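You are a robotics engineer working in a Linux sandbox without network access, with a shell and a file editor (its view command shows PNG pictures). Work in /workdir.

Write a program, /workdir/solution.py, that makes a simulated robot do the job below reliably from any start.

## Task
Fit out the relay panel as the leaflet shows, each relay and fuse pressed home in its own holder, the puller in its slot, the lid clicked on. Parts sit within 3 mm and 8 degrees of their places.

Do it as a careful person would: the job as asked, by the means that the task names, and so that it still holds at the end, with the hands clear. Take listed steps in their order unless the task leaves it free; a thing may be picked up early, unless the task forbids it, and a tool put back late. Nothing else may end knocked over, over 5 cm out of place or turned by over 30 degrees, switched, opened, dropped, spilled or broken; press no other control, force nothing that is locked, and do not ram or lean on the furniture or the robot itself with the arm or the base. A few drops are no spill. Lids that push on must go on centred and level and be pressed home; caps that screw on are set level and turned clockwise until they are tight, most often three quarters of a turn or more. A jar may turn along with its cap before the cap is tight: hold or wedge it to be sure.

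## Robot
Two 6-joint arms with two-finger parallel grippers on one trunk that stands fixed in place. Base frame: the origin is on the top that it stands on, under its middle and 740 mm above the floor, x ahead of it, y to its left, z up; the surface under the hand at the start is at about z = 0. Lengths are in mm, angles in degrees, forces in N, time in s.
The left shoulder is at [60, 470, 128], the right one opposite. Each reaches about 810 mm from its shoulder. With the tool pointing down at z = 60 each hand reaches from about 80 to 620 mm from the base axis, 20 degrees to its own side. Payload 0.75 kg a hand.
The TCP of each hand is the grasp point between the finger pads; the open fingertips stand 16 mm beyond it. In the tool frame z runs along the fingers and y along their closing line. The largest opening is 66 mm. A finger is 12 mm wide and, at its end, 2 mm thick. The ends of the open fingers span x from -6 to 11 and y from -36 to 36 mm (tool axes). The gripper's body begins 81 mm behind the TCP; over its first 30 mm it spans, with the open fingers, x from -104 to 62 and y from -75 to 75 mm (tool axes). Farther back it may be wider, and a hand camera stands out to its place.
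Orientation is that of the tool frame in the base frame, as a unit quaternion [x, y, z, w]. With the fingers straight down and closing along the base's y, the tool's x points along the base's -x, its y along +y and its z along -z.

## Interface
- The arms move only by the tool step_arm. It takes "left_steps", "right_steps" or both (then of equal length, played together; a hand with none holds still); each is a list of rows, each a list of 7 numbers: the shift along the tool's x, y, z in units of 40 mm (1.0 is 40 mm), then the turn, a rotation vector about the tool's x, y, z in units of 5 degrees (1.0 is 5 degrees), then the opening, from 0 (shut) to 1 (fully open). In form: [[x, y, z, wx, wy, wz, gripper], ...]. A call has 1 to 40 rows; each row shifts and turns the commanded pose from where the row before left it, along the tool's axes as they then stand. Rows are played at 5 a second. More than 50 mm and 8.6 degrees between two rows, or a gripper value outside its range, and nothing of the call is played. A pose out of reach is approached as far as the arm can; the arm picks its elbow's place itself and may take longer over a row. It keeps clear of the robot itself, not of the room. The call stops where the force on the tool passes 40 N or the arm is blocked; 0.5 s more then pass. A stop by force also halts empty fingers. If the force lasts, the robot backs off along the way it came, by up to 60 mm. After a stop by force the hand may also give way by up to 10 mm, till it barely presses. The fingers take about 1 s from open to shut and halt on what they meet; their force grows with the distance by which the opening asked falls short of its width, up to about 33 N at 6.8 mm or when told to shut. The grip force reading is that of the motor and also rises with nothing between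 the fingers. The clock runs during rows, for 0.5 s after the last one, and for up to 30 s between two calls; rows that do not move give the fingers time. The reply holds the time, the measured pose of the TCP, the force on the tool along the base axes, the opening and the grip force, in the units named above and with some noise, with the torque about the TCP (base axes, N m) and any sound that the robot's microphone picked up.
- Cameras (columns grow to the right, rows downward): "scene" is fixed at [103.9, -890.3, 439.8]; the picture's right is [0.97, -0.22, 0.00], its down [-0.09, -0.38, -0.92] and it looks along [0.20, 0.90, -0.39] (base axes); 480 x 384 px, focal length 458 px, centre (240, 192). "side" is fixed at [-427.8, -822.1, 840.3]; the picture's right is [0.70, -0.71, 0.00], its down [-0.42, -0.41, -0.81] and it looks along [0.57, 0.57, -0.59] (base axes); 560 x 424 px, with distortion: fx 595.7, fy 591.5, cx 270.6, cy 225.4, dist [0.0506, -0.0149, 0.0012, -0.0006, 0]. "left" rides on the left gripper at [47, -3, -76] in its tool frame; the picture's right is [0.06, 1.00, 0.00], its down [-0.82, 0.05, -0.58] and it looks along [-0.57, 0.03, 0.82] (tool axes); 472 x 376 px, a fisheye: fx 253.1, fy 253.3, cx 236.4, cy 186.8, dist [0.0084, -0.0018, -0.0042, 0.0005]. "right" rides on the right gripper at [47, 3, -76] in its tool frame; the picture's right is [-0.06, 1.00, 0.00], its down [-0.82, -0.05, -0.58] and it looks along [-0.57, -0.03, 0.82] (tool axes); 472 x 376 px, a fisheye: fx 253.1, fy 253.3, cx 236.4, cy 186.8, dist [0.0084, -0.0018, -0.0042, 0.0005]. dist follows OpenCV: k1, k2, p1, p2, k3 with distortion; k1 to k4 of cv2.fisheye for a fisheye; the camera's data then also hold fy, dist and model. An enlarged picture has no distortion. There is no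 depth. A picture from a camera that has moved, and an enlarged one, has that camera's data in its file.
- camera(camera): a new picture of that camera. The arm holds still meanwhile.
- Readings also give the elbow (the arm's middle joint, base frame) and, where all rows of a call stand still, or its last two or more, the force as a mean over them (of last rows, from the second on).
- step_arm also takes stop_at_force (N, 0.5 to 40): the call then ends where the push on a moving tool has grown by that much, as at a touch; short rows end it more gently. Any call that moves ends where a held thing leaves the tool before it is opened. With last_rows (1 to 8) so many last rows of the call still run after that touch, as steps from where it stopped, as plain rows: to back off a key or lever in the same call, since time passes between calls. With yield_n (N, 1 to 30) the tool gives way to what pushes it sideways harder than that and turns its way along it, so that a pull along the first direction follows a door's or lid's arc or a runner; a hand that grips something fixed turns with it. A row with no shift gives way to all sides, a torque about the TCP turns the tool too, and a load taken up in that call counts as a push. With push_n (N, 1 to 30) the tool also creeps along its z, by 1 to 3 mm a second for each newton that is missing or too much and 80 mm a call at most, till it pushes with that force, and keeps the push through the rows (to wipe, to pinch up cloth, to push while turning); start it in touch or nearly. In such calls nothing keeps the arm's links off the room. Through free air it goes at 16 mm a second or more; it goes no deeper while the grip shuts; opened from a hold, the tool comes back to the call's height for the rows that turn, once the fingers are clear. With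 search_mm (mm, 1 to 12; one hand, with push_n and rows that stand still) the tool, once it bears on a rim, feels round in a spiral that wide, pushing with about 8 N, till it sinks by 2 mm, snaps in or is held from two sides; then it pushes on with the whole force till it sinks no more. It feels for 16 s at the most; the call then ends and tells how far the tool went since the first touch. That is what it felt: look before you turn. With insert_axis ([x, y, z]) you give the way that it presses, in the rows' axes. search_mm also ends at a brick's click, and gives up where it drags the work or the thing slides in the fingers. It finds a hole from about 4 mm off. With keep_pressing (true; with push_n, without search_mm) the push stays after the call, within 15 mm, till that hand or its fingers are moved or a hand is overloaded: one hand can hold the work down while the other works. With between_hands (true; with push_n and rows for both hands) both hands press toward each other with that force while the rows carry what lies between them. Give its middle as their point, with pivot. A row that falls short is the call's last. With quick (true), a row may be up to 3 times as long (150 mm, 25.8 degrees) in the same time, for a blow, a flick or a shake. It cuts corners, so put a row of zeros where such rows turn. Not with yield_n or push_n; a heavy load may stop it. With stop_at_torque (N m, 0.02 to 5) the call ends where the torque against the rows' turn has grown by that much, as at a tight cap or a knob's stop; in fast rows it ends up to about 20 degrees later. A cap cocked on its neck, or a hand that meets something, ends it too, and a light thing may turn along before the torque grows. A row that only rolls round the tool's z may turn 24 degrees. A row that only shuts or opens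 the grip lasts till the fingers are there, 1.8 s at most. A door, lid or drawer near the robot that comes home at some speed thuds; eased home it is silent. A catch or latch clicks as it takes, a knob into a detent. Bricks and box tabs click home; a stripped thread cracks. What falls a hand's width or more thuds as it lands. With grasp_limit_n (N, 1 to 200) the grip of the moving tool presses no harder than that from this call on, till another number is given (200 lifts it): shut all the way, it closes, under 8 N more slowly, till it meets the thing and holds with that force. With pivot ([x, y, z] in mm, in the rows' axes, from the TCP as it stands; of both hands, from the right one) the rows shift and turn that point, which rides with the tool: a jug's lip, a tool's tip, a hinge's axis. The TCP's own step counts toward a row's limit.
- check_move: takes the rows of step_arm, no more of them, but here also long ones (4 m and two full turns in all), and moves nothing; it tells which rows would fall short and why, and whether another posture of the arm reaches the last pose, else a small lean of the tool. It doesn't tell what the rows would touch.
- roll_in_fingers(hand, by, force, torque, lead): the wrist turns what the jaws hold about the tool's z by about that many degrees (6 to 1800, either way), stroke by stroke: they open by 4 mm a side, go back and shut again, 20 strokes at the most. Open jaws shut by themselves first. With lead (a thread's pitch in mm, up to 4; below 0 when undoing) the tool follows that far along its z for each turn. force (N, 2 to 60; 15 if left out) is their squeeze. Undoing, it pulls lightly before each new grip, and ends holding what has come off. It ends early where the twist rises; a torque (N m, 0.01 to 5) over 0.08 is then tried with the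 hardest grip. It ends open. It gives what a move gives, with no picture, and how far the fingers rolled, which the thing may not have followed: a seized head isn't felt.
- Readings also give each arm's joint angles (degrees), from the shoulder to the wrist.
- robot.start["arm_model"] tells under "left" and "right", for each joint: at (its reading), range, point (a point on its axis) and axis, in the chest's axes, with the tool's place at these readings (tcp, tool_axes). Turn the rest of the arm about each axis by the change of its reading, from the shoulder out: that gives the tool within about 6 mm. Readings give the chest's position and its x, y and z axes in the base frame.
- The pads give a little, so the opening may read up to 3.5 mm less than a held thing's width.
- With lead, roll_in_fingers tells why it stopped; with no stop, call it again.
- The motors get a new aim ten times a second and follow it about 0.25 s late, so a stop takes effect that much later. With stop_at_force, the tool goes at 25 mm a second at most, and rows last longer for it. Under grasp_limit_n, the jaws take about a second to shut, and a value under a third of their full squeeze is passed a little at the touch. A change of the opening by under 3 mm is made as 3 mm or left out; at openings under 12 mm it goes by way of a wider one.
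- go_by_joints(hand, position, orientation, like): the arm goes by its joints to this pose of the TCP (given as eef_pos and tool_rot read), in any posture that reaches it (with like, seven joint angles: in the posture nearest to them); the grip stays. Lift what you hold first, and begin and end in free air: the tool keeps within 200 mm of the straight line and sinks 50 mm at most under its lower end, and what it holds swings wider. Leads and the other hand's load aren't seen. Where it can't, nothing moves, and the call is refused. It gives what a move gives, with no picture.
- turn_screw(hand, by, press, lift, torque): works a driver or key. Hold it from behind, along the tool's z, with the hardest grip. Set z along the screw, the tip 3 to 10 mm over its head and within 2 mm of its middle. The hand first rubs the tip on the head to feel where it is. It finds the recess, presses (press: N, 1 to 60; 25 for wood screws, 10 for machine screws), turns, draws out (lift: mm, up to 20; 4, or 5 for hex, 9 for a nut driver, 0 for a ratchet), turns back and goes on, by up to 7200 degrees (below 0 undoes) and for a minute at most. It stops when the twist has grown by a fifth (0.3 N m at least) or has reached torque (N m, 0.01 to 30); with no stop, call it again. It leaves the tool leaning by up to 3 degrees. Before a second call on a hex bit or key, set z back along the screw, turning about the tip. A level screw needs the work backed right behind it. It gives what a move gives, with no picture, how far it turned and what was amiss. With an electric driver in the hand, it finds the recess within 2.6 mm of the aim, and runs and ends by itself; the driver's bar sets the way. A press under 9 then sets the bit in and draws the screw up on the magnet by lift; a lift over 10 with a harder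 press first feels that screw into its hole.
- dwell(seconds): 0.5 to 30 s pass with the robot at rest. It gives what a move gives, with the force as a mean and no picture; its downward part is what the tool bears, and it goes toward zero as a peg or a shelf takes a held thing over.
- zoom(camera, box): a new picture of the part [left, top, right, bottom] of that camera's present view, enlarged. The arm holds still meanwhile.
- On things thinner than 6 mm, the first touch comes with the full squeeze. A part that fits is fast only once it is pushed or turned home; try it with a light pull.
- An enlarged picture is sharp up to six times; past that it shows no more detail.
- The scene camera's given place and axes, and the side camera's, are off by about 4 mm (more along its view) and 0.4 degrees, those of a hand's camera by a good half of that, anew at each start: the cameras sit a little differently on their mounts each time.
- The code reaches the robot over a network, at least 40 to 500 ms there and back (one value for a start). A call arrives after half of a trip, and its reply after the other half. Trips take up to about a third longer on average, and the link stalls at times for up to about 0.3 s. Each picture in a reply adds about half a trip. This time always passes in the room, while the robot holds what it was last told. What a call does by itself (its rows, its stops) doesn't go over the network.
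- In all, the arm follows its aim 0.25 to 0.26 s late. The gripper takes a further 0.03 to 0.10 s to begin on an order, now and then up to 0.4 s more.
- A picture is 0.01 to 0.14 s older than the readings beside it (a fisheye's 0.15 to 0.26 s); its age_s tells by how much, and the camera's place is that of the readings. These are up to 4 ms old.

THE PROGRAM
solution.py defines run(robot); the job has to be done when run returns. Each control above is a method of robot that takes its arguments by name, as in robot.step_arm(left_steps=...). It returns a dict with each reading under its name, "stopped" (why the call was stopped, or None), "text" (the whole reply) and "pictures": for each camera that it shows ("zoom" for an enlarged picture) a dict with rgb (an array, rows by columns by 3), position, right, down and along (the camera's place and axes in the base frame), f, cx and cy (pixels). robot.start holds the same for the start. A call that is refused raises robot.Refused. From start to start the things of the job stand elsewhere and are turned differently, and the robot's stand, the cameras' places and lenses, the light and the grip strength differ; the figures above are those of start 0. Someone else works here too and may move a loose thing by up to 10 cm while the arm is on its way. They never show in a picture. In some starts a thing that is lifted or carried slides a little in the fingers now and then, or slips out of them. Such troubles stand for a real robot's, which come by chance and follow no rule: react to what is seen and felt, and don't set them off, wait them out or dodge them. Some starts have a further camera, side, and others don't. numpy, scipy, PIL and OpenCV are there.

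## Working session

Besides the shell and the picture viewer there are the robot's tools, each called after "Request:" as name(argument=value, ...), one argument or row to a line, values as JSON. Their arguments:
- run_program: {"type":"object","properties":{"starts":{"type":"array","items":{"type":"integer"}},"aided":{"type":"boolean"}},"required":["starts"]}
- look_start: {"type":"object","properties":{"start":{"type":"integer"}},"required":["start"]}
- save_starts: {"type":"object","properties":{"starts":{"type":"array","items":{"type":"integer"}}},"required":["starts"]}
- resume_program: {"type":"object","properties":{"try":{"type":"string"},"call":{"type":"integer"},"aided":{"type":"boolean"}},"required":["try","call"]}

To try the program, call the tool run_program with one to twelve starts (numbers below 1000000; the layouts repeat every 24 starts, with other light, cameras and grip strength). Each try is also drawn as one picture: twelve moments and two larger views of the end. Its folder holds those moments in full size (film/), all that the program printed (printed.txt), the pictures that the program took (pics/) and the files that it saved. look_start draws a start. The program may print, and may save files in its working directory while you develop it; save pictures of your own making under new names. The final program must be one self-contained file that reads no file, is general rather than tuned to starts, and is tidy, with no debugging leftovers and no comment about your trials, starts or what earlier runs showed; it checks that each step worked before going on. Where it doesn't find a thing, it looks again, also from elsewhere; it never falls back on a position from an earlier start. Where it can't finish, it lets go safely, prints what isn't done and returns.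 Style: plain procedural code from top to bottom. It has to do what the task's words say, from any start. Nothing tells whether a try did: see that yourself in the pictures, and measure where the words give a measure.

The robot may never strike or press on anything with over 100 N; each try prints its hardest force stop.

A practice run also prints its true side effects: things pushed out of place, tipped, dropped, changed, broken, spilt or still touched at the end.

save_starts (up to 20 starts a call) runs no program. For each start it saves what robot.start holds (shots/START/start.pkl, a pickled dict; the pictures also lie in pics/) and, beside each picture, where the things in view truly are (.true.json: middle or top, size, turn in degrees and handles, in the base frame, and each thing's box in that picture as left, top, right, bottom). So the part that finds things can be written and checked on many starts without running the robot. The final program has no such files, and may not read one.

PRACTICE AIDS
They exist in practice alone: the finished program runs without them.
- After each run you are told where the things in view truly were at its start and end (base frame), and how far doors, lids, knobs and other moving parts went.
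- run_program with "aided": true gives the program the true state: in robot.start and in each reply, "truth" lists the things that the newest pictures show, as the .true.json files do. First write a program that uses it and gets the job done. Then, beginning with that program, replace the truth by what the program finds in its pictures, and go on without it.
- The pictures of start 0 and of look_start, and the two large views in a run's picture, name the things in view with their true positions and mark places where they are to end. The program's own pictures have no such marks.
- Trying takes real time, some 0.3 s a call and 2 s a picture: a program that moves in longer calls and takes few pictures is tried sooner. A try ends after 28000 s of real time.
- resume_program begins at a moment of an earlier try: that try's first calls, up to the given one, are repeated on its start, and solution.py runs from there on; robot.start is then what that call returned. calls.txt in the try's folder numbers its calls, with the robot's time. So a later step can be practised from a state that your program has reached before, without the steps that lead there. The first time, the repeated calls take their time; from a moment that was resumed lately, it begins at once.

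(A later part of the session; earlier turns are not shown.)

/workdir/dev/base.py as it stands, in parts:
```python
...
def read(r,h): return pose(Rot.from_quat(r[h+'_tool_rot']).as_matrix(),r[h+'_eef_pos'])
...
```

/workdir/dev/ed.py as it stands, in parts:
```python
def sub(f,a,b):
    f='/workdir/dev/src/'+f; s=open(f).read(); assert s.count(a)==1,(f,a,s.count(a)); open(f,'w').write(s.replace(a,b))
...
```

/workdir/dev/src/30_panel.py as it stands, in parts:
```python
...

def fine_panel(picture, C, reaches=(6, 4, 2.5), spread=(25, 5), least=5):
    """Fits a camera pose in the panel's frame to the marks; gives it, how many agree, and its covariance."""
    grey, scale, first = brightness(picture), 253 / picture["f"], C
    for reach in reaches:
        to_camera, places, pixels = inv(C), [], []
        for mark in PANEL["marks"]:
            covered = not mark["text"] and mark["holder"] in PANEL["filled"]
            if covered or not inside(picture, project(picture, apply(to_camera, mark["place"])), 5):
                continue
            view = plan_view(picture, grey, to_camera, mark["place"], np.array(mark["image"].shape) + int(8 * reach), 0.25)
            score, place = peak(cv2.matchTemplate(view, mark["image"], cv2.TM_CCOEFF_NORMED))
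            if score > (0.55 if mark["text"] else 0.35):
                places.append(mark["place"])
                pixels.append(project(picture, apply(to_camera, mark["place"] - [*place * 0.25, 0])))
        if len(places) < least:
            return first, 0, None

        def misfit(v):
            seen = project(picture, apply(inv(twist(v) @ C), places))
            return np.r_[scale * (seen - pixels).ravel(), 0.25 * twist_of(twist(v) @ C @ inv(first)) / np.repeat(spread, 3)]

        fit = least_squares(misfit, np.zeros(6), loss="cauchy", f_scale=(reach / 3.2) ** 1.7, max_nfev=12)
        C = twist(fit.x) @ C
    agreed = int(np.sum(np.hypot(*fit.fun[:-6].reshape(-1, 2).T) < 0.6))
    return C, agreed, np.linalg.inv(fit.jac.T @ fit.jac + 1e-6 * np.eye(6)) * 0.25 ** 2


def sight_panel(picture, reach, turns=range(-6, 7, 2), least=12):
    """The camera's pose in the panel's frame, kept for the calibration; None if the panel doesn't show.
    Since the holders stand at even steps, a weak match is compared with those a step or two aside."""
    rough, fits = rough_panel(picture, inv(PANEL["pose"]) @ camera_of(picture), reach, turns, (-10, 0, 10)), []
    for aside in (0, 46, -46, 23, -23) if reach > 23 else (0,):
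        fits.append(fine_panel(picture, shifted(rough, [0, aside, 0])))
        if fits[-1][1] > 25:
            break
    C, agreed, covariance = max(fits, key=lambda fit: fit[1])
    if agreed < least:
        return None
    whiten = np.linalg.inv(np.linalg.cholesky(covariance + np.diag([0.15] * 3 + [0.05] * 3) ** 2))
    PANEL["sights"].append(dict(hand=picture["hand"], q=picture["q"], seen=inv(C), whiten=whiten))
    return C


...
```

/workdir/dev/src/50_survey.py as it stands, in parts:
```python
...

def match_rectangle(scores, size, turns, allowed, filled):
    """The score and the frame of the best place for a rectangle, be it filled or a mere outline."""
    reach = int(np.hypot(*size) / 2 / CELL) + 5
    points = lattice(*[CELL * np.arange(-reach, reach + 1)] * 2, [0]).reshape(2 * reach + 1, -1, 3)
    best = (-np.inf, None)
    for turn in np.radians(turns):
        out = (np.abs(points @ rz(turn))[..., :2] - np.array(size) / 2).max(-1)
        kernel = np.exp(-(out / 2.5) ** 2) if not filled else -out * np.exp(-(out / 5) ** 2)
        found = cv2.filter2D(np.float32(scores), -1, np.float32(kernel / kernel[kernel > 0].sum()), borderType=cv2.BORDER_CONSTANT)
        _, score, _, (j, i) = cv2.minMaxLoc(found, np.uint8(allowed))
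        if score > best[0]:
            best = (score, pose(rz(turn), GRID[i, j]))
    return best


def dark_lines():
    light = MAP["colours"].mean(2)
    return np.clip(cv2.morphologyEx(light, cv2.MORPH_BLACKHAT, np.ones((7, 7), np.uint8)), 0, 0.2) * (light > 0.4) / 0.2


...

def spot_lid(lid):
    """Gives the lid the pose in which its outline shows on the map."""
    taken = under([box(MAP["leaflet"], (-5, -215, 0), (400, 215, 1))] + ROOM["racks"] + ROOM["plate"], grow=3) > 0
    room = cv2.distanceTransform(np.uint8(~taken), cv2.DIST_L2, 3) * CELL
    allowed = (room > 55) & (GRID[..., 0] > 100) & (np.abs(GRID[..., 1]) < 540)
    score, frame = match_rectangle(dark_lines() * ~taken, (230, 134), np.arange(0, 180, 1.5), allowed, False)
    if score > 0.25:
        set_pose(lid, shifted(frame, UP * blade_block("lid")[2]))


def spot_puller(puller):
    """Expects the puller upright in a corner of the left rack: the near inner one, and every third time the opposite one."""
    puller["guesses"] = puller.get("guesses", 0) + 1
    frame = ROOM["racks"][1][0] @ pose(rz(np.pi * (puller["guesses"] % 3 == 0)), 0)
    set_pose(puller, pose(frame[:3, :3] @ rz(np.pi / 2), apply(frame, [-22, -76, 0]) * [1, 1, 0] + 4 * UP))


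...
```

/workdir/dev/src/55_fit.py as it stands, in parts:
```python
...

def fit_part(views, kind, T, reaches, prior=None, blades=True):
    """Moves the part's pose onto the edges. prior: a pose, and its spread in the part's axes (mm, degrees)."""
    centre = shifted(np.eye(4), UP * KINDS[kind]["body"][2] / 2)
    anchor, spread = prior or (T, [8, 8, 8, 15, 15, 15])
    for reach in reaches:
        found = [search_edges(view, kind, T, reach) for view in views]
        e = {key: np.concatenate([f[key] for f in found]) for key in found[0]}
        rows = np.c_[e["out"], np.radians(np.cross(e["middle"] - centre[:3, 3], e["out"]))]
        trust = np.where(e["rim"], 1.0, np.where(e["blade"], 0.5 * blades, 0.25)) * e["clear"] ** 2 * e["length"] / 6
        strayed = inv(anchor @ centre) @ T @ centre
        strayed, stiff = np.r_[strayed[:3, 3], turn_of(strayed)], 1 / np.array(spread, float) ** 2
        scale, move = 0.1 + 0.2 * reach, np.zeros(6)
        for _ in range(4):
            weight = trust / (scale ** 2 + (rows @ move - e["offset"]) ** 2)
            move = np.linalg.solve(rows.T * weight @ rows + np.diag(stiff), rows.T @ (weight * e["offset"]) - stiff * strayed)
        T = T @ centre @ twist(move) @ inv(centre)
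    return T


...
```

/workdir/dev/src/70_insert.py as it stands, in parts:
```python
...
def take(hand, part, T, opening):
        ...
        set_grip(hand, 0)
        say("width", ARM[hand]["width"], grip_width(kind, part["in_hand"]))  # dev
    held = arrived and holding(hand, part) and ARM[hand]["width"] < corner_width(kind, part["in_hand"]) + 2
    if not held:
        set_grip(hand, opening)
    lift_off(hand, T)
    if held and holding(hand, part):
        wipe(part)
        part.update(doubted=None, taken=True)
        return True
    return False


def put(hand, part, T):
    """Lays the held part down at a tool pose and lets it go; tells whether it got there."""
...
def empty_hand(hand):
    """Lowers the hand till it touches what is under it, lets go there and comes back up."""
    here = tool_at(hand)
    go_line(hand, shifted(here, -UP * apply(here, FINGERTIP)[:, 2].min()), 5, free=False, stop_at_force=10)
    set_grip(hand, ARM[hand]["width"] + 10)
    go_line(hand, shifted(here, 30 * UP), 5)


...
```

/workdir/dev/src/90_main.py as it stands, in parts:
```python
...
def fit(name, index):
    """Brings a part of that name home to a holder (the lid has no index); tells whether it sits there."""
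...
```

```bash
cd /workdir/dev; python3 - <<'E'
import re
def ren(f,a,b,old,new):
    f='src/'+f; s=open(f).read(); i=s.index('def '+a+'('); j=s.index('def '+b+'(')
    body=s[i:j]; parts=re.split(r'(""".*?""")',body,flags=re.S)
    body=''.join(p if p.startswith('"""') else re.sub(r'\b'+old+r'\b',new,p) for p in parts); open(f,'w').write(s[:i]+body+s[j:])
ren('30_panel.py','fine_panel','sight_panel','fit','solved')
ren('50_survey.py','match_rectangle','dark_lines','allowed','region')
ren('50_survey.py','spot_lid','spot_puller','allowed','region')
ren('55_fit.py','fit_part','judge','move','change')
E
python3 build.py final; diff <(cat src_ctx11a/55_fit.py) src/55_fit.py; diff src_ctx11a/30_panel.py src/30_panel.py; diff src_ctx11a/50_survey.py src/50_survey.py; python3 fk.py 1; cp -r src src_ctx11b; cp ../solution.py final_a.py; tail -48 ../solution.py
```

```text
1a2
> 
149c150
<         scale, move = 0.1 + 0.2 * reach, np.zeros(6)
---
>         scale, change = 0.1 + 0.2 * reach, np.zeros(6)
151,153c152,154
<             weight = trust / (scale ** 2 + (rows @ move - e["offset"]) ** 2)
<             move = np.linalg.solve(rows.T * weight @ rows + np.diag(stiff), rows.T @ (weight * e["offset"]) - stiff * strayed)
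<         T = T @ centre @ twist(move) @ inv(centre)
---
>             weight = trust / (scale ** 2 + (rows @ change - e["offset"]) ** 2)
>             change = np.linalg.solve(rows.T * weight @ rows + np.diag(stiff), rows.T @ (weight * e["offset"]) - stiff * strayed)
>         T = T @ centre @ twist(change) @ inv(centre)
1a2
> 
120,123c121,124
<         fit = least_squares(misfit, np.zeros(6), loss="cauchy", f_scale=(reach / 3.2) ** 1.7, max_nfev=12)
<         C = twist(fit.x) @ C
<     agreed = int(np.sum(np.hypot(*fit.fun[:-6].reshape(-1, 2).T) < 0.6))
<     return C, agreed, np.linalg.inv(fit.jac.T @ fit.jac + 1e-6 * np.eye(6)) * 0.25 ** 2
---
>         solved = least_squares(misfit, np.zeros(6), loss="cauchy", f_scale=(reach / 3.2) ** 1.7, max_nfev=12)
>         C = twist(solved.x) @ C
>     agreed = int(np.sum(np.hypot(*solved.fun[:-6].reshape(-1, 2).T) < 0.6))
>     return C, agreed, np.linalg.inv(solved.jac.T @ solved.jac + 1e-6 * np.eye(6)) * 0.25 ** 2
155c156
<             slopes = np.array([(misfit(v + nudge) - off) / 0.01 for nudge in 0.01 * np.eye(len(v))])
---
>             slopes = np.array([(misfit(v + change) - off) / 0.01 for change in 0.01 * np.eye(len(v))])
1a2
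> 
106c107
< def match_rectangle(scores, size, turns, allowed, filled):
---
> def match_rectangle(scores, size, turns, region, filled):
115c116
<         _, score, _, (j, i) = cv2.minMaxLoc(found, np.uint8(allowed))
---
>         _, score, _, (j, i) = cv2.minMaxLoc(found, np.uint8(region))
152,153c153,154
<     allowed = (room > 55) & (GRID[..., 0] > 100) & (np.abs(GRID[..., 1]) < 540)
<     score, frame = match_rectangle(dark_lines() * ~taken, (230, 134), np.arange(0, 180, 1.5), allowed, False)
---
>     region = (room > 55) & (GRID[..., 0] > 100) & (np.abs(GRID[..., 1]) < 540)
>     score, frame = match_rectangle(dark_lines() * ~taken, (230, 134), np.arange(0, 180, 1.5), region, False)
232d232
< 
The panel is fitted out and closed.
            if kind != "lid" and (move(part, index) or plan is None and (make_room(part) or work_free(part, index))):
                continue
            if plan is None:
                return False
        _, hand, T, opening, goal = plan
        if take(hand, part, T, opening):
            if not set_in(hand, part, goal):
                put_aside(hand, part, index)
            elif kind == "puller" or went_home() or press_home(part, [hand, other_than(hand)]):
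                PARTS[:] = [other for other in PARTS if other is not part]
                ROOM["seated"] += part_boxes(part)[:1]
                PANEL["filled"][index] = True
                return True
        part.update(failures=part.get("failures", 0) + 1, staged=False)
    return False


def try_to_fit(name, index):
    """One turn for a holder or the lid. If it breaks off, the hands are emptied and lifted."""
    try:
        fit(name, index)
    except (LINK["robot"].Refused, ValueError, IndexError, cv2.error) as error:
        print(f"The {name} is left for now: {error}")
        for hand in HANDS:
            if ARM[hand]["grip"] == 0 and ARM[hand]["width"] > 3:
                empty_hand(hand)
            go_line(hand, shifted(tool_at(hand), 30 * UP), 5)


def run(robot):
    wake_arms(robot)
    draw_panel()
    PARTS[:] = [dict(name=name, kind=kind, colour=colour_of(name), place=None, pose=None)
                for name, kind, *_ in HOLDERS + [("lid", "lid")]]
    if not get_bearings():
        print("Nothing is done: the panel, the racks or the leaflet could not be made out.")
        return
    # Each holder has two turns in the leaflet's order; one that is still empty has a last one before the lid.
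    order = list(range(len(HOLDERS)))
    for index in sorted(2 * order) + order:
        if index not in PANEL["filled"]:
            try_to_fit(HOLDERS[index][0], index)
    for _ in range(2):
        if [part["name"] for part in PARTS] == ["lid"]:
            try_to_fit("lid", None)
    for hand in HANDS:
        go_home(hand)
    print("Not done: " + ", ".join(part["name"] for part in PARTS) if PARTS else "The panel is fitted out and closed.")
```

```bash
cd /workdir/runs/040_start38; head -5 calls.txt | cut -c1-250; grep -ciE "snap|left the tool|thud" calls.txt; grep -iE "left the tool|thud" calls.txt | cut -c1-250; sed -n '1600,1604p' calls.txt | cut -c1-250; du -sh /workdir/runs; df -h /workdir | tail -1
```

```text
1 0.8 s go_by_joints
2 1.5 s go_by_joints
3 3.9 s step_arm
4 8.1 s step_arm
5 8.2 s camera
0
1600 2137.2 s step_arm
1601 2137.9 s step_arm
1602 2138.7 s step_arm
1603 2139.5 s step_arm
1604 2140.2 s step_arm
13G	/workdir/runs
/dev/vda        252G   15G   67G  19% /
```

```bash
cd /workdir/dev; python3 - <<'E'
from ed import *
sub('70_insert.py','''        part.update(doubted=None, taken=True)
        return True
    return False
''','''        part.update(doubted=None, taken=True)
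        return True
    if held:
        print(f"The {part['name']} slipped as it was lifted.")
    return False
''')
sub('70_insert.py','''        empty_hand(hand)
    say("LOST"''','''        empty_hand(hand)
    else:
        print(f"The {part['name']} slipped from the fingers.")
    say("LOST"''')
sub('90_main.py','''        fit(name, index)
    except''','''        if not fit(name, index):
            print(f"The {name} is left for now.")
    except''')
E
python3 build.py final; python3 fk.py 2; cp ../solution.py final_a.py; rm -rf src_ctx11b; cp -r src src_ctx11b
```

```text
The large orange fuse is left for now.
The large orange fuse is left for now.
The panel is fitted out and closed.
```

```bash
cd /workdir; ls; wc solution.py; cmp solution.py dev/final_a.py && echo same
```

```text
__pycache__
dev
mont.py
pics
runs
shots
solution.py
start0
  2160  14144 106261 solution.py
same
```

```bash
cd /workdir; sed -n 1,420p solution.py
```

```text
"""Fits out the relay panel in the leaflet's order: relays, large fuses, small fuses, puller, lid.

Each arm first learns its own errors from the panel's print and helps to map the table. Then every part is
measured from close by, laid the right way round if need be, taken, measured again in the fingers, felt into
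its holder and pressed till it is heard to snap. Lengths are in mm, forces in N.
"""
import cv2
import numpy as np
from scipy import ndimage
from scipy.optimize import least_squares
from scipy.spatial.transform import Rotation

# ---------------------------------------------------------------- geometry

HANDS = ("right", "left")
SIDE = {"left": 1.0, "right": -1.0}
UPPER_ARM, UPPER_BEND, FOREARM, WRIST_TO_TCP = 305.94, np.radians(11.31), 300.0, 199.75
JOINT_LOW = np.radians([-100, -102, 18, -173, 11, -173])
JOINT_HIGH = np.radians([75.7, 68, 178, 173, 124.5, 173])
JOINT_RESERVE = np.array([1.2, 3, 14, 5, 4.5, 5])
TIP = np.array([0, 0, 16.0])
LENS = np.array([47.0, 0, -76])
WRIST = np.array([0, 0, -WRIST_TO_TCP])
DOWN = np.diag([-1.0, 1, -1])
UP = np.array([0, 0, 1.0])
CHANCE = np.random.default_rng(0)


def rx(a):
    c, s = np.cos(a), np.sin(a)
    return np.array([[1, 0, 0], [0, c, -s], [0, s, c]])


def ry(a):
    c, s = np.cos(a), np.sin(a)
    return np.array([[c, 0, s], [0, 1, 0], [-s, 0, c]])


def rz(a):
    c, s = np.cos(a), np.sin(a)
    return np.array([[c, -s, 0], [s, c, 0], [0, 0, 1]])


def pose(R, p):
    T = np.eye(4)
    T[:3, :3], T[:3, 3] = R, p
    return T


def inv(T):
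    return pose(T[:3, :3].T, -T[:3, :3].T @ T[:3, 3])


def apply(T, points):
    return np.asarray(points, float) @ T[:3, :3].T + T[:3, 3]


def shifted(T, by):
    return pose(T[:3, :3], T[:3, 3] + by)


def twist(v):
    """The pose of a shift (mm) and a rotation vector (degrees)."""
    return pose(cv2.Rodrigues(np.radians(v[3:6]))[0], v[:3])


def twist_about(point, v):
    T = twist(v)
    return shifted(T, point - T[:3, :3] @ point)


def turn_of(R):
    """The rotation vector of R in degrees."""
    return np.degrees(cv2.Rodrigues(np.ascontiguousarray(R[:3, :3]))[0][:, 0])


def twist_of(T):
    return np.r_[T[:3, 3], turn_of(T)]


def between(A, B, share):
    turn = twist(np.r_[0, 0, 0, turn_of(A[:3, :3].T @ B[:3, :3]) * share])
    return shifted(A @ turn, (B[:3, 3] - A[:3, 3]) * share)


def tool_turn(yaw, tilt, lean=0.0):
    """Tool axes: yaw is the heading of its -x, tilt lifts the camera side, lean lifts one finger."""
    return rz(np.radians(yaw)) @ ry(np.radians(tilt)) @ rx(np.radians(lean)) @ DOWN


def shoulder(hand):
    return np.array([60, 470 * SIDE[hand], 128.0])


def chain(hand, q):
    """The joints' axes, a point on each, and the tool's pose."""
    m = -SIDE[hand]
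    waist = rz(m * q[0])
    fore = waist @ ry(q[1] + q[2])
    root = shoulder(hand)
    elbow = root + (waist @ ry(q[1] + UPPER_BEND))[:, 2] * UPPER_ARM
    wrist = elbow + fore[:, 2] * FOREARM
    rolled = fore @ rz(m * q[3])
    R = rolled @ ry(q[4]) @ rz(m * q[5])
    axes = np.array([m * UP, waist[:, 1], waist[:, 1], m * fore[:, 2], rolled[:, 1], m * R[:, 2]])
    return axes, np.array([root, root, elbow, wrist, wrist, wrist]), pose(R, wrist + R[:, 2] * WRIST_TO_TCP)


def forward(hand, q):
    return chain(hand, q)[2]


def inverse(hand, T):
    """Joint angles for the tool pose T, elbow up; NaN if it is too far."""
    m = -SIDE[hand]
    w = T[:3, 3] - T[:3, 2] * WRIST_TO_TCP - shoulder(hand)
    c = (w @ w - UPPER_ARM ** 2 - FOREARM ** 2) / (2 * UPPER_ARM * FOREARM)
    if abs(c) > 1:
        return np.full(6, np.nan)
    waist, bend = np.arctan2(w[1], w[0]), np.arccos(c)
    upper = np.arctan2(np.hypot(w[0], w[1]), w[2]) - np.arctan2(FOREARM * np.sin(bend), UPPER_ARM + FOREARM * c)
    M = (rz(waist) @ ry(upper + bend)).T @ T[:3, :3]
    return np.array([m * waist, upper - UPPER_BEND, bend + UPPER_BEND, m * np.arctan2(M[1, 2], M[0, 2]),
                     np.arccos(np.clip(M[2, 2], -1, 1)), m * np.arctan2(M[2, 1], -M[2, 0])])


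def lever(hand, q, point):
    """How a point of the tool moves with each joint (3 x 6, mm per radian)."""
    axes, roots, _ = chain(hand, q)
    return np.cross(axes, point - roots).T


def project(picture, points):
    """Pixels of points given in the camera's own frame."""
    X = np.asarray(points, float)
    k = picture.get("dist")
    if picture.get("model") == "fisheye":
        r = np.hypot(X[..., 0], X[..., 1]) + 1e-9
        t = np.arctan2(r, X[..., 2])
        t2 = t * t
        s = t * (1 + t2 * (k[0] + t2 * (k[1] + t2 * (k[2] + t2 * k[3])))) / r
        x, y = X[..., 0] * s, X[..., 1] * s
    else:
        z = np.maximum(X[..., 2], 1e-3)
        x, y = X[..., 0] / z, X[..., 1] / z
    return np.stack([picture["cx"] - 0.5 + picture["f"] * x,
                     picture["cy"] - 0.5 + picture.get("fy", picture["f"]) * y], -1)


def sample(image, pixels):
    uv = pixels.astype(np.float32)
    return cv2.remap(image, uv[..., 0], uv[..., 1], cv2.INTER_LINEAR, borderMode=cv2.BORDER_REPLICATE)


def inside(picture, pixels, margin=0):
    rows, columns = picture["rgb"].shape[:2]
    u, v = pixels[..., 0], pixels[..., 1]
    return (u >= margin) & (u <= columns - 1 - margin) & (v >= margin) & (v <= rows - 1 - margin)


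def stated_camera(picture):
    u, _, v = np.linalg.svd(np.stack([picture["right"], picture["down"], picture["along"]], 1))
    return pose(u @ v, picture["position"])


# ---------------------------------------------------------------- arms
# Poses are true ones. The errors of each arm's joints, camera mount and foot are learned from the
# panel, and each joint trails its command by a sag and a friction band that are fed forward.

STIFFNESS = np.array([110, 250, 150, 45, 75, 15.0])
ERROR_SPREAD = np.array([3, 3, 3, 3, 3, 3, 2.5, 2.5, 2.5, 0.35, 0.35, 0.35, 4, 4, 3, 0.3, 0.3, 0.01])
ARM = {}
LINK = {}


def read_pose(reply, hand):
    return pose(Rotation.from_quat(reply[hand + "_tool_rot"]).as_matrix(), reply[hand + "_eef_pos"])


def note(reply):
    for hand in HANDS:
        arm = ARM[hand]
        arm["q"] = inverse(hand, read_pose(reply, hand))
        arm["width"] = reply[hand + "_grip_width"]
        arm["force"] = np.array(reply.get(hand + "_mean force", reply[hand + "_contact_force"]))
    LINK["clock"] = reply["clock"]
    for line in reply["text"].split("\n"):
        if line.startswith("heard:"):
            LINK["heard"] += line.replace(",", " ").split()[1:]
    return reply


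def wake_arms(robot):
    LINK.update(robot=robot, heard=[])
    for hand in HANDS:
        T = read_pose(robot.start, hand)
        lens = robot.start["pictures"][hand]
        ARM[hand] = dict(bias=np.zeros(6), grip=1.0, lens=lens, camera=inv(T) @ stated_camera(lens))
        set_errors(hand, np.zeros(18))
    note(robot.start)
    for hand in HANDS:
        resync(hand)


def set_errors(hand, errors):
    ARM[hand].update(errors=errors, offsets=np.radians(errors[:6]), foot=twist_about(shoulder(hand), errors[12:]),
                     mount=twist_about(LENS, errors[6:12]) @ ARM[hand]["camera"])


def joints_for(hand, T):
    return inverse(hand, inv(ARM[hand]["foot"]) @ T) - ARM[hand]["offsets"]


def tool_at(hand, q=None):
    return ARM[hand]["foot"] @ forward(hand, (ARM[hand]["q"] if q is None else q) + ARM[hand]["offsets"])


def within_limits(q, spare=0.0):
    return bool(np.all(q > JOINT_LOW + np.radians(spare)) and np.all(q < JOINT_HIGH - np.radians(spare)))


def lag(hand, q, way):
    """How far the command has to lead the joints when they last moved the given way."""
    axes, roots, T = chain(hand, q)
    load = np.zeros(6)
    for mass, place, carried_by in ((1.0, roots[3] + 100 * T[:3, 2], 6), (0.8, roots[3], 3), (0.5, roots[2], 2)):
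        load[:carried_by] += mass * 9.81e-3 * (np.cross(axes, place - roots) @ -UP)[:carried_by]
    sag = -load * [0, 0.123, 0.107, 0.49, 0.22, 0]
    band = np.array([0.3, 0.08, 0.08, 0.13, 0.13, 0.24]) + np.abs(load) * [0, 0.072, 0.072, 0, 0, 0]
    return np.radians(sag + band * way) + ARM[hand]["bias"]


def row_between(A, B, grip):
    step = inv(A) @ B
    return [float(v) for v in (*step[:3, 3] / 40, *turn_of(step) / 5, grip)]


def lose_track(hand):
    """Guesses the arm's command from where it stands."""
    arm = ARM[hand]
    q = np.clip(arm["q"] + lag(hand, arm["q"], 0.0), JOINT_LOW, JOINT_HIGH)
    arm.update(command=forward(hand, q), known=False, aim=arm["q"], way=np.zeros(6))


def resync(hand):
    """Makes the arm's command known by giving it an absolute one at the place where it stands."""
    robot, arm = LINK["robot"], ARM[hand]
    lose_track(hand)
    try:
        note(robot.go_by_joints(hand=hand, position=arm["command"][:3, 3].tolist(),
                                orientation=Rotation.from_matrix(arm["command"][:3, :3]).as_quat().tolist(),
                                like=np.degrees(np.insert(arm["q"], 2, 0)).tolist()))
    except robot.Refused:
        return
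    arm["known"] = True


def play(hand, commands, rest=0, **options):
    """Sends commanded poses as rows; tells whether all were played."""
    robot, arm = LINK["robot"], ARM[hand]
    commands = list(commands) + [commands[-1] if len(commands) else arm["command"]] * rest
    for first in range(0, len(commands), 40):
        part = [arm["command"]] + commands[first:first + 40]
        rows = [row_between(A, B, arm["grip"]) for A, B in zip(part, part[1:])]
        try:
            reply = note(robot.step_arm(**{hand + "_steps": rows}, **options))
        except robot.Refused:
            return False
        arm["command"] = part[-1]
        if reply["stopped"] or "out of reach" in reply["text"]:
            lose_track(hand)
            if reply["stopped"]:
                arm["command"] = read_pose(reply, hand)
            return False
    return True


def follow(hand, path, rest=1, free=True, push=None, **options):
    """Runs along joint angles, one row each. In free air the lag that is left over is learned."""
    arm = ARM[hand]
    if not np.all(np.isfinite(path)):
        return False
    commands = []
    last = arm["q"] if free else arm["aim"]
    for k, q in enumerate(path):
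        moved = np.abs(q - last) > np.radians(0.03)
        arm["way"] = np.where(moved, np.sign(q - last), arm["way"])
        last = np.where(moved, q, last)
        extra = 0.0 if push is None else push * (k + 1) / len(path)
        commands.append(forward(hand, q + lag(hand, q, arm["way"]) + extra))
    arm["aim"] = path[-1]
    smooth, previous = [], arm["command"]
    for T in commands:
        step = inv(previous) @ T
        count = int(max(np.linalg.norm(step[:3, 3]) / 49, np.linalg.norm(turn_of(step)) / 8.5)) + 1
        smooth += [between(previous, T, (i + 1) / count) for i in range(count)]
        previous = T
    done = play(hand, smooth, rest, **options)
    if done and free:
        arm["bias"] = np.clip(arm["bias"] + 0.25 * (path[-1] - arm["q"]), -0.01, 0.01)
    return done


def relax(hand):
    """Commands the arm to where it stands, so that it presses on nothing."""
    for _ in range(2):
        ARM[hand].update(aim=ARM[hand]["q"], way=np.zeros(6))
        follow(hand, [ARM[hand]["q"]], free=False)


def joint_path(hand, start, goal, step=36.0, turn=6.8):
    """Rows along a straight line in joint space, slowing toward the end."""
    shares = np.linspace(0, 1, 13)
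    poses = [forward(hand, start + (goal - start) * s) for s in shares]
    rows = np.cumsum([0] + [max(np.linalg.norm(B[:3, 3] - A[:3, 3]) / step, np.linalg.norm(turn_of(inv(A) @ B)) / turn,
                                1e-6) for A, B in zip(poses, poses[1:])])
    marks = np.linspace(0, rows[-1], int(rows[-1] + 0.4) + 2)[1:]
    if rows[-1] > 1.5:
        marks = np.insert(marks, -1, marks[-1] - 0.25)
    return [start + (goal - start) * s for s in np.interp(marks, rows, shares)]


def line_path(hand, start, goal, step=15.0):
    count = int(max(np.linalg.norm(goal[:3, 3] - start[:3, 3]) / step, np.linalg.norm(turn_of(inv(start) @ goal)) / 5)) + 1
    return [joints_for(hand, between(start, goal, (i + 1) / count)) for i in range(count)]


def go_line(hand, T, step=15.0, **options):
    return follow(hand, line_path(hand, tool_at(hand), T, step), **options)


def miss(hand, T, point=TIP):
    return apply(tool_at(hand), point) - apply(T, point)


def beyond(values, slack):
    return values - np.clip(values, -slack, slack)


def nudge(hand, T, point, down, lead=0.0, slack=0.0):
    """One small step down. The wrist, which has the least friction, swings a point of the tool toward its place."""
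    command = ARM[hand]["command"]
    reach = np.radians(np.cross(command[:3, :2].T, command[:3, :3] @ (point - WRIST)))
    aside = np.clip(-0.75 * beyond(miss(hand, T, point)[:2], slack), -2, 2)
    swing = np.linalg.solve(reach[:, :2] @ reach[:, :2].T + 0.8 * np.eye(2), reach[:, :2] @ aside)
    righting = np.clip(-0.5 * beyond(turn_of(inv(T) @ tool_at(hand)), np.array([1.5, 1.5, 0.1]) + slack), -0.5, 0.5)
    command = command @ twist_about(WRIST, np.r_[0, 0, 0, swing, 0]) @ twist_about(point, np.r_[0, 0, 0, righting])
    joints = inverse(hand, shifted(command, -UP * max(down + swing @ reach[:, 2], 0))) + lead
    return bool(np.all(np.isfinite(joints))) and play(hand, [forward(hand, joints)])


def bearing(hand):
    return ARM[hand]["force"][2] > 6.5


def creep(hand, T, point, height, within, stride=3.5):
    """Lowers a point of the tool in small steps till it stands so high over its place, or bears on something."""
    for _ in range(int(abs(miss(hand, T, point)[2] - height) / stride) + 12):
        off = miss(hand, T, point)
        if off[2] - height < 0.5 and np.linalg.norm(off[:2]) < within:
            return True
        if not nudge(hand, T, point, min(0.7 * (off[2] - height), stride)) or bearing(hand):
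            return False
    return bool(np.all(np.abs(miss(hand, T, point) - UP * height) < 2.0))


def pressing(hand, q, point, force):
    """The lead of the joints that makes a point of the tool press straight down with a force."""
    return lever(hand, q, apply(forward(hand, q), point)).T @ (-UP * force) / 1000 / STIFFNESS


def set_grip(hand, opening, rest=1, **options):
    """Opens the fingers to so many mm."""
    ARM[hand]["grip"] = float(np.clip(opening / 66.0, 0, 1))
    play(hand, [], rest, **options)
    return ARM[hand]["width"]


def camera_of(picture):
    return tool_at(picture["hand"], picture["q"]) @ ARM[picture["hand"]]["mount"]


def photo(hand, target=None, span=None):
    """A picture of the hand's camera: all of it, or enlarged to so many mm around a point."""
    robot, arm = LINK["robot"], ARM[hand]
    if target is None:
        picture = robot.camera(camera=hand)["pictures"][hand]
    else:
        point = apply(inv(tool_at(hand) @ arm["mount"]), target)
        rows, columns = arm["lens"]["rgb"].shape[:2]
        half = int(np.clip(arm["lens"]["f"] * span / np.linalg.norm(point) / 2, 36, 150))
        u, v = np.clip(project(arm["lens"], point), half, [columns - half, rows - half]).astype(int).tolist()
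        picture = robot.zoom(camera=hand, box=[u - half, v - half, u + half, v + half])["pictures"]["zoom"]
    turn = stated_camera(picture)[:3, :3] @ arm["camera"][:3, :3].T
    arm["q"] = inverse(hand, pose(turn, forward(hand, arm["q"])[:3, 3]))
    return dict(picture, hand=hand, q=arm["q"], opening=arm["width"])


# ---------------------------------------------------------------- the panel
# Panel frame: origin in the middle of its top, x away from the robot, y to the left.

PANEL_HEIGHT, COLLAR_HEIGHT = 34.0, 3.45
RIM = {"cube": (31.3, 31.3), "micro": (26.2, 18.6), "maxi": (12.2, 32.6), "mini": (22.2, 8.5), "puller": (11.6, 15.1)}
PRINT_X = {"cube": 17.3, "micro": 19.75, "maxi": -15.1, "mini": -55.2}

# name, kind, place on the panel, the label printed by it and that label's height and width
HOLDERS = [
    ("black relay", "cube", (38, 84), "FAN", (5.8, 14.9)),
    ("yellow relay", "cube", (38, 37), "GLOW", (5.6, 23.3)),
    ("grey relay", "cube", (38, -10), "PUMP", (5.8, 21.7)),
    ("small brown relay", "micro", (38, -51), "HORN", (4.6, 17.5)),
    ("small blue relay", "micro", (38, -88), "LAMP", (4.7, 17.9)),
    ("large blue fuse", "maxi", (-4, 82), "60 A", (5.6, 15.0)),
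    ("large orange fuse", "maxi", (-4, 36), "40 A", (5.6, 14.9)),
    ("large red fuse", "maxi", (-4, -10), "50 A", (5.6, 14.9)),
    ("large green fuse", "maxi", (-4, -56), "30 A", (5.6, 14.9)),
    ("small orange fuse", "mini", (-39, 92), "5", (5.4, 4.5)),
    ("small red fuse", "mini", (-39, 69), "10", (5.4, 7.4)),
    ("small blue fuse", "mini", (-39, 46), "15", (5.8, 7.8)),
    ("small yellow fuse", "mini", (-39, 23), "20", (5.4, 8.2)),
```

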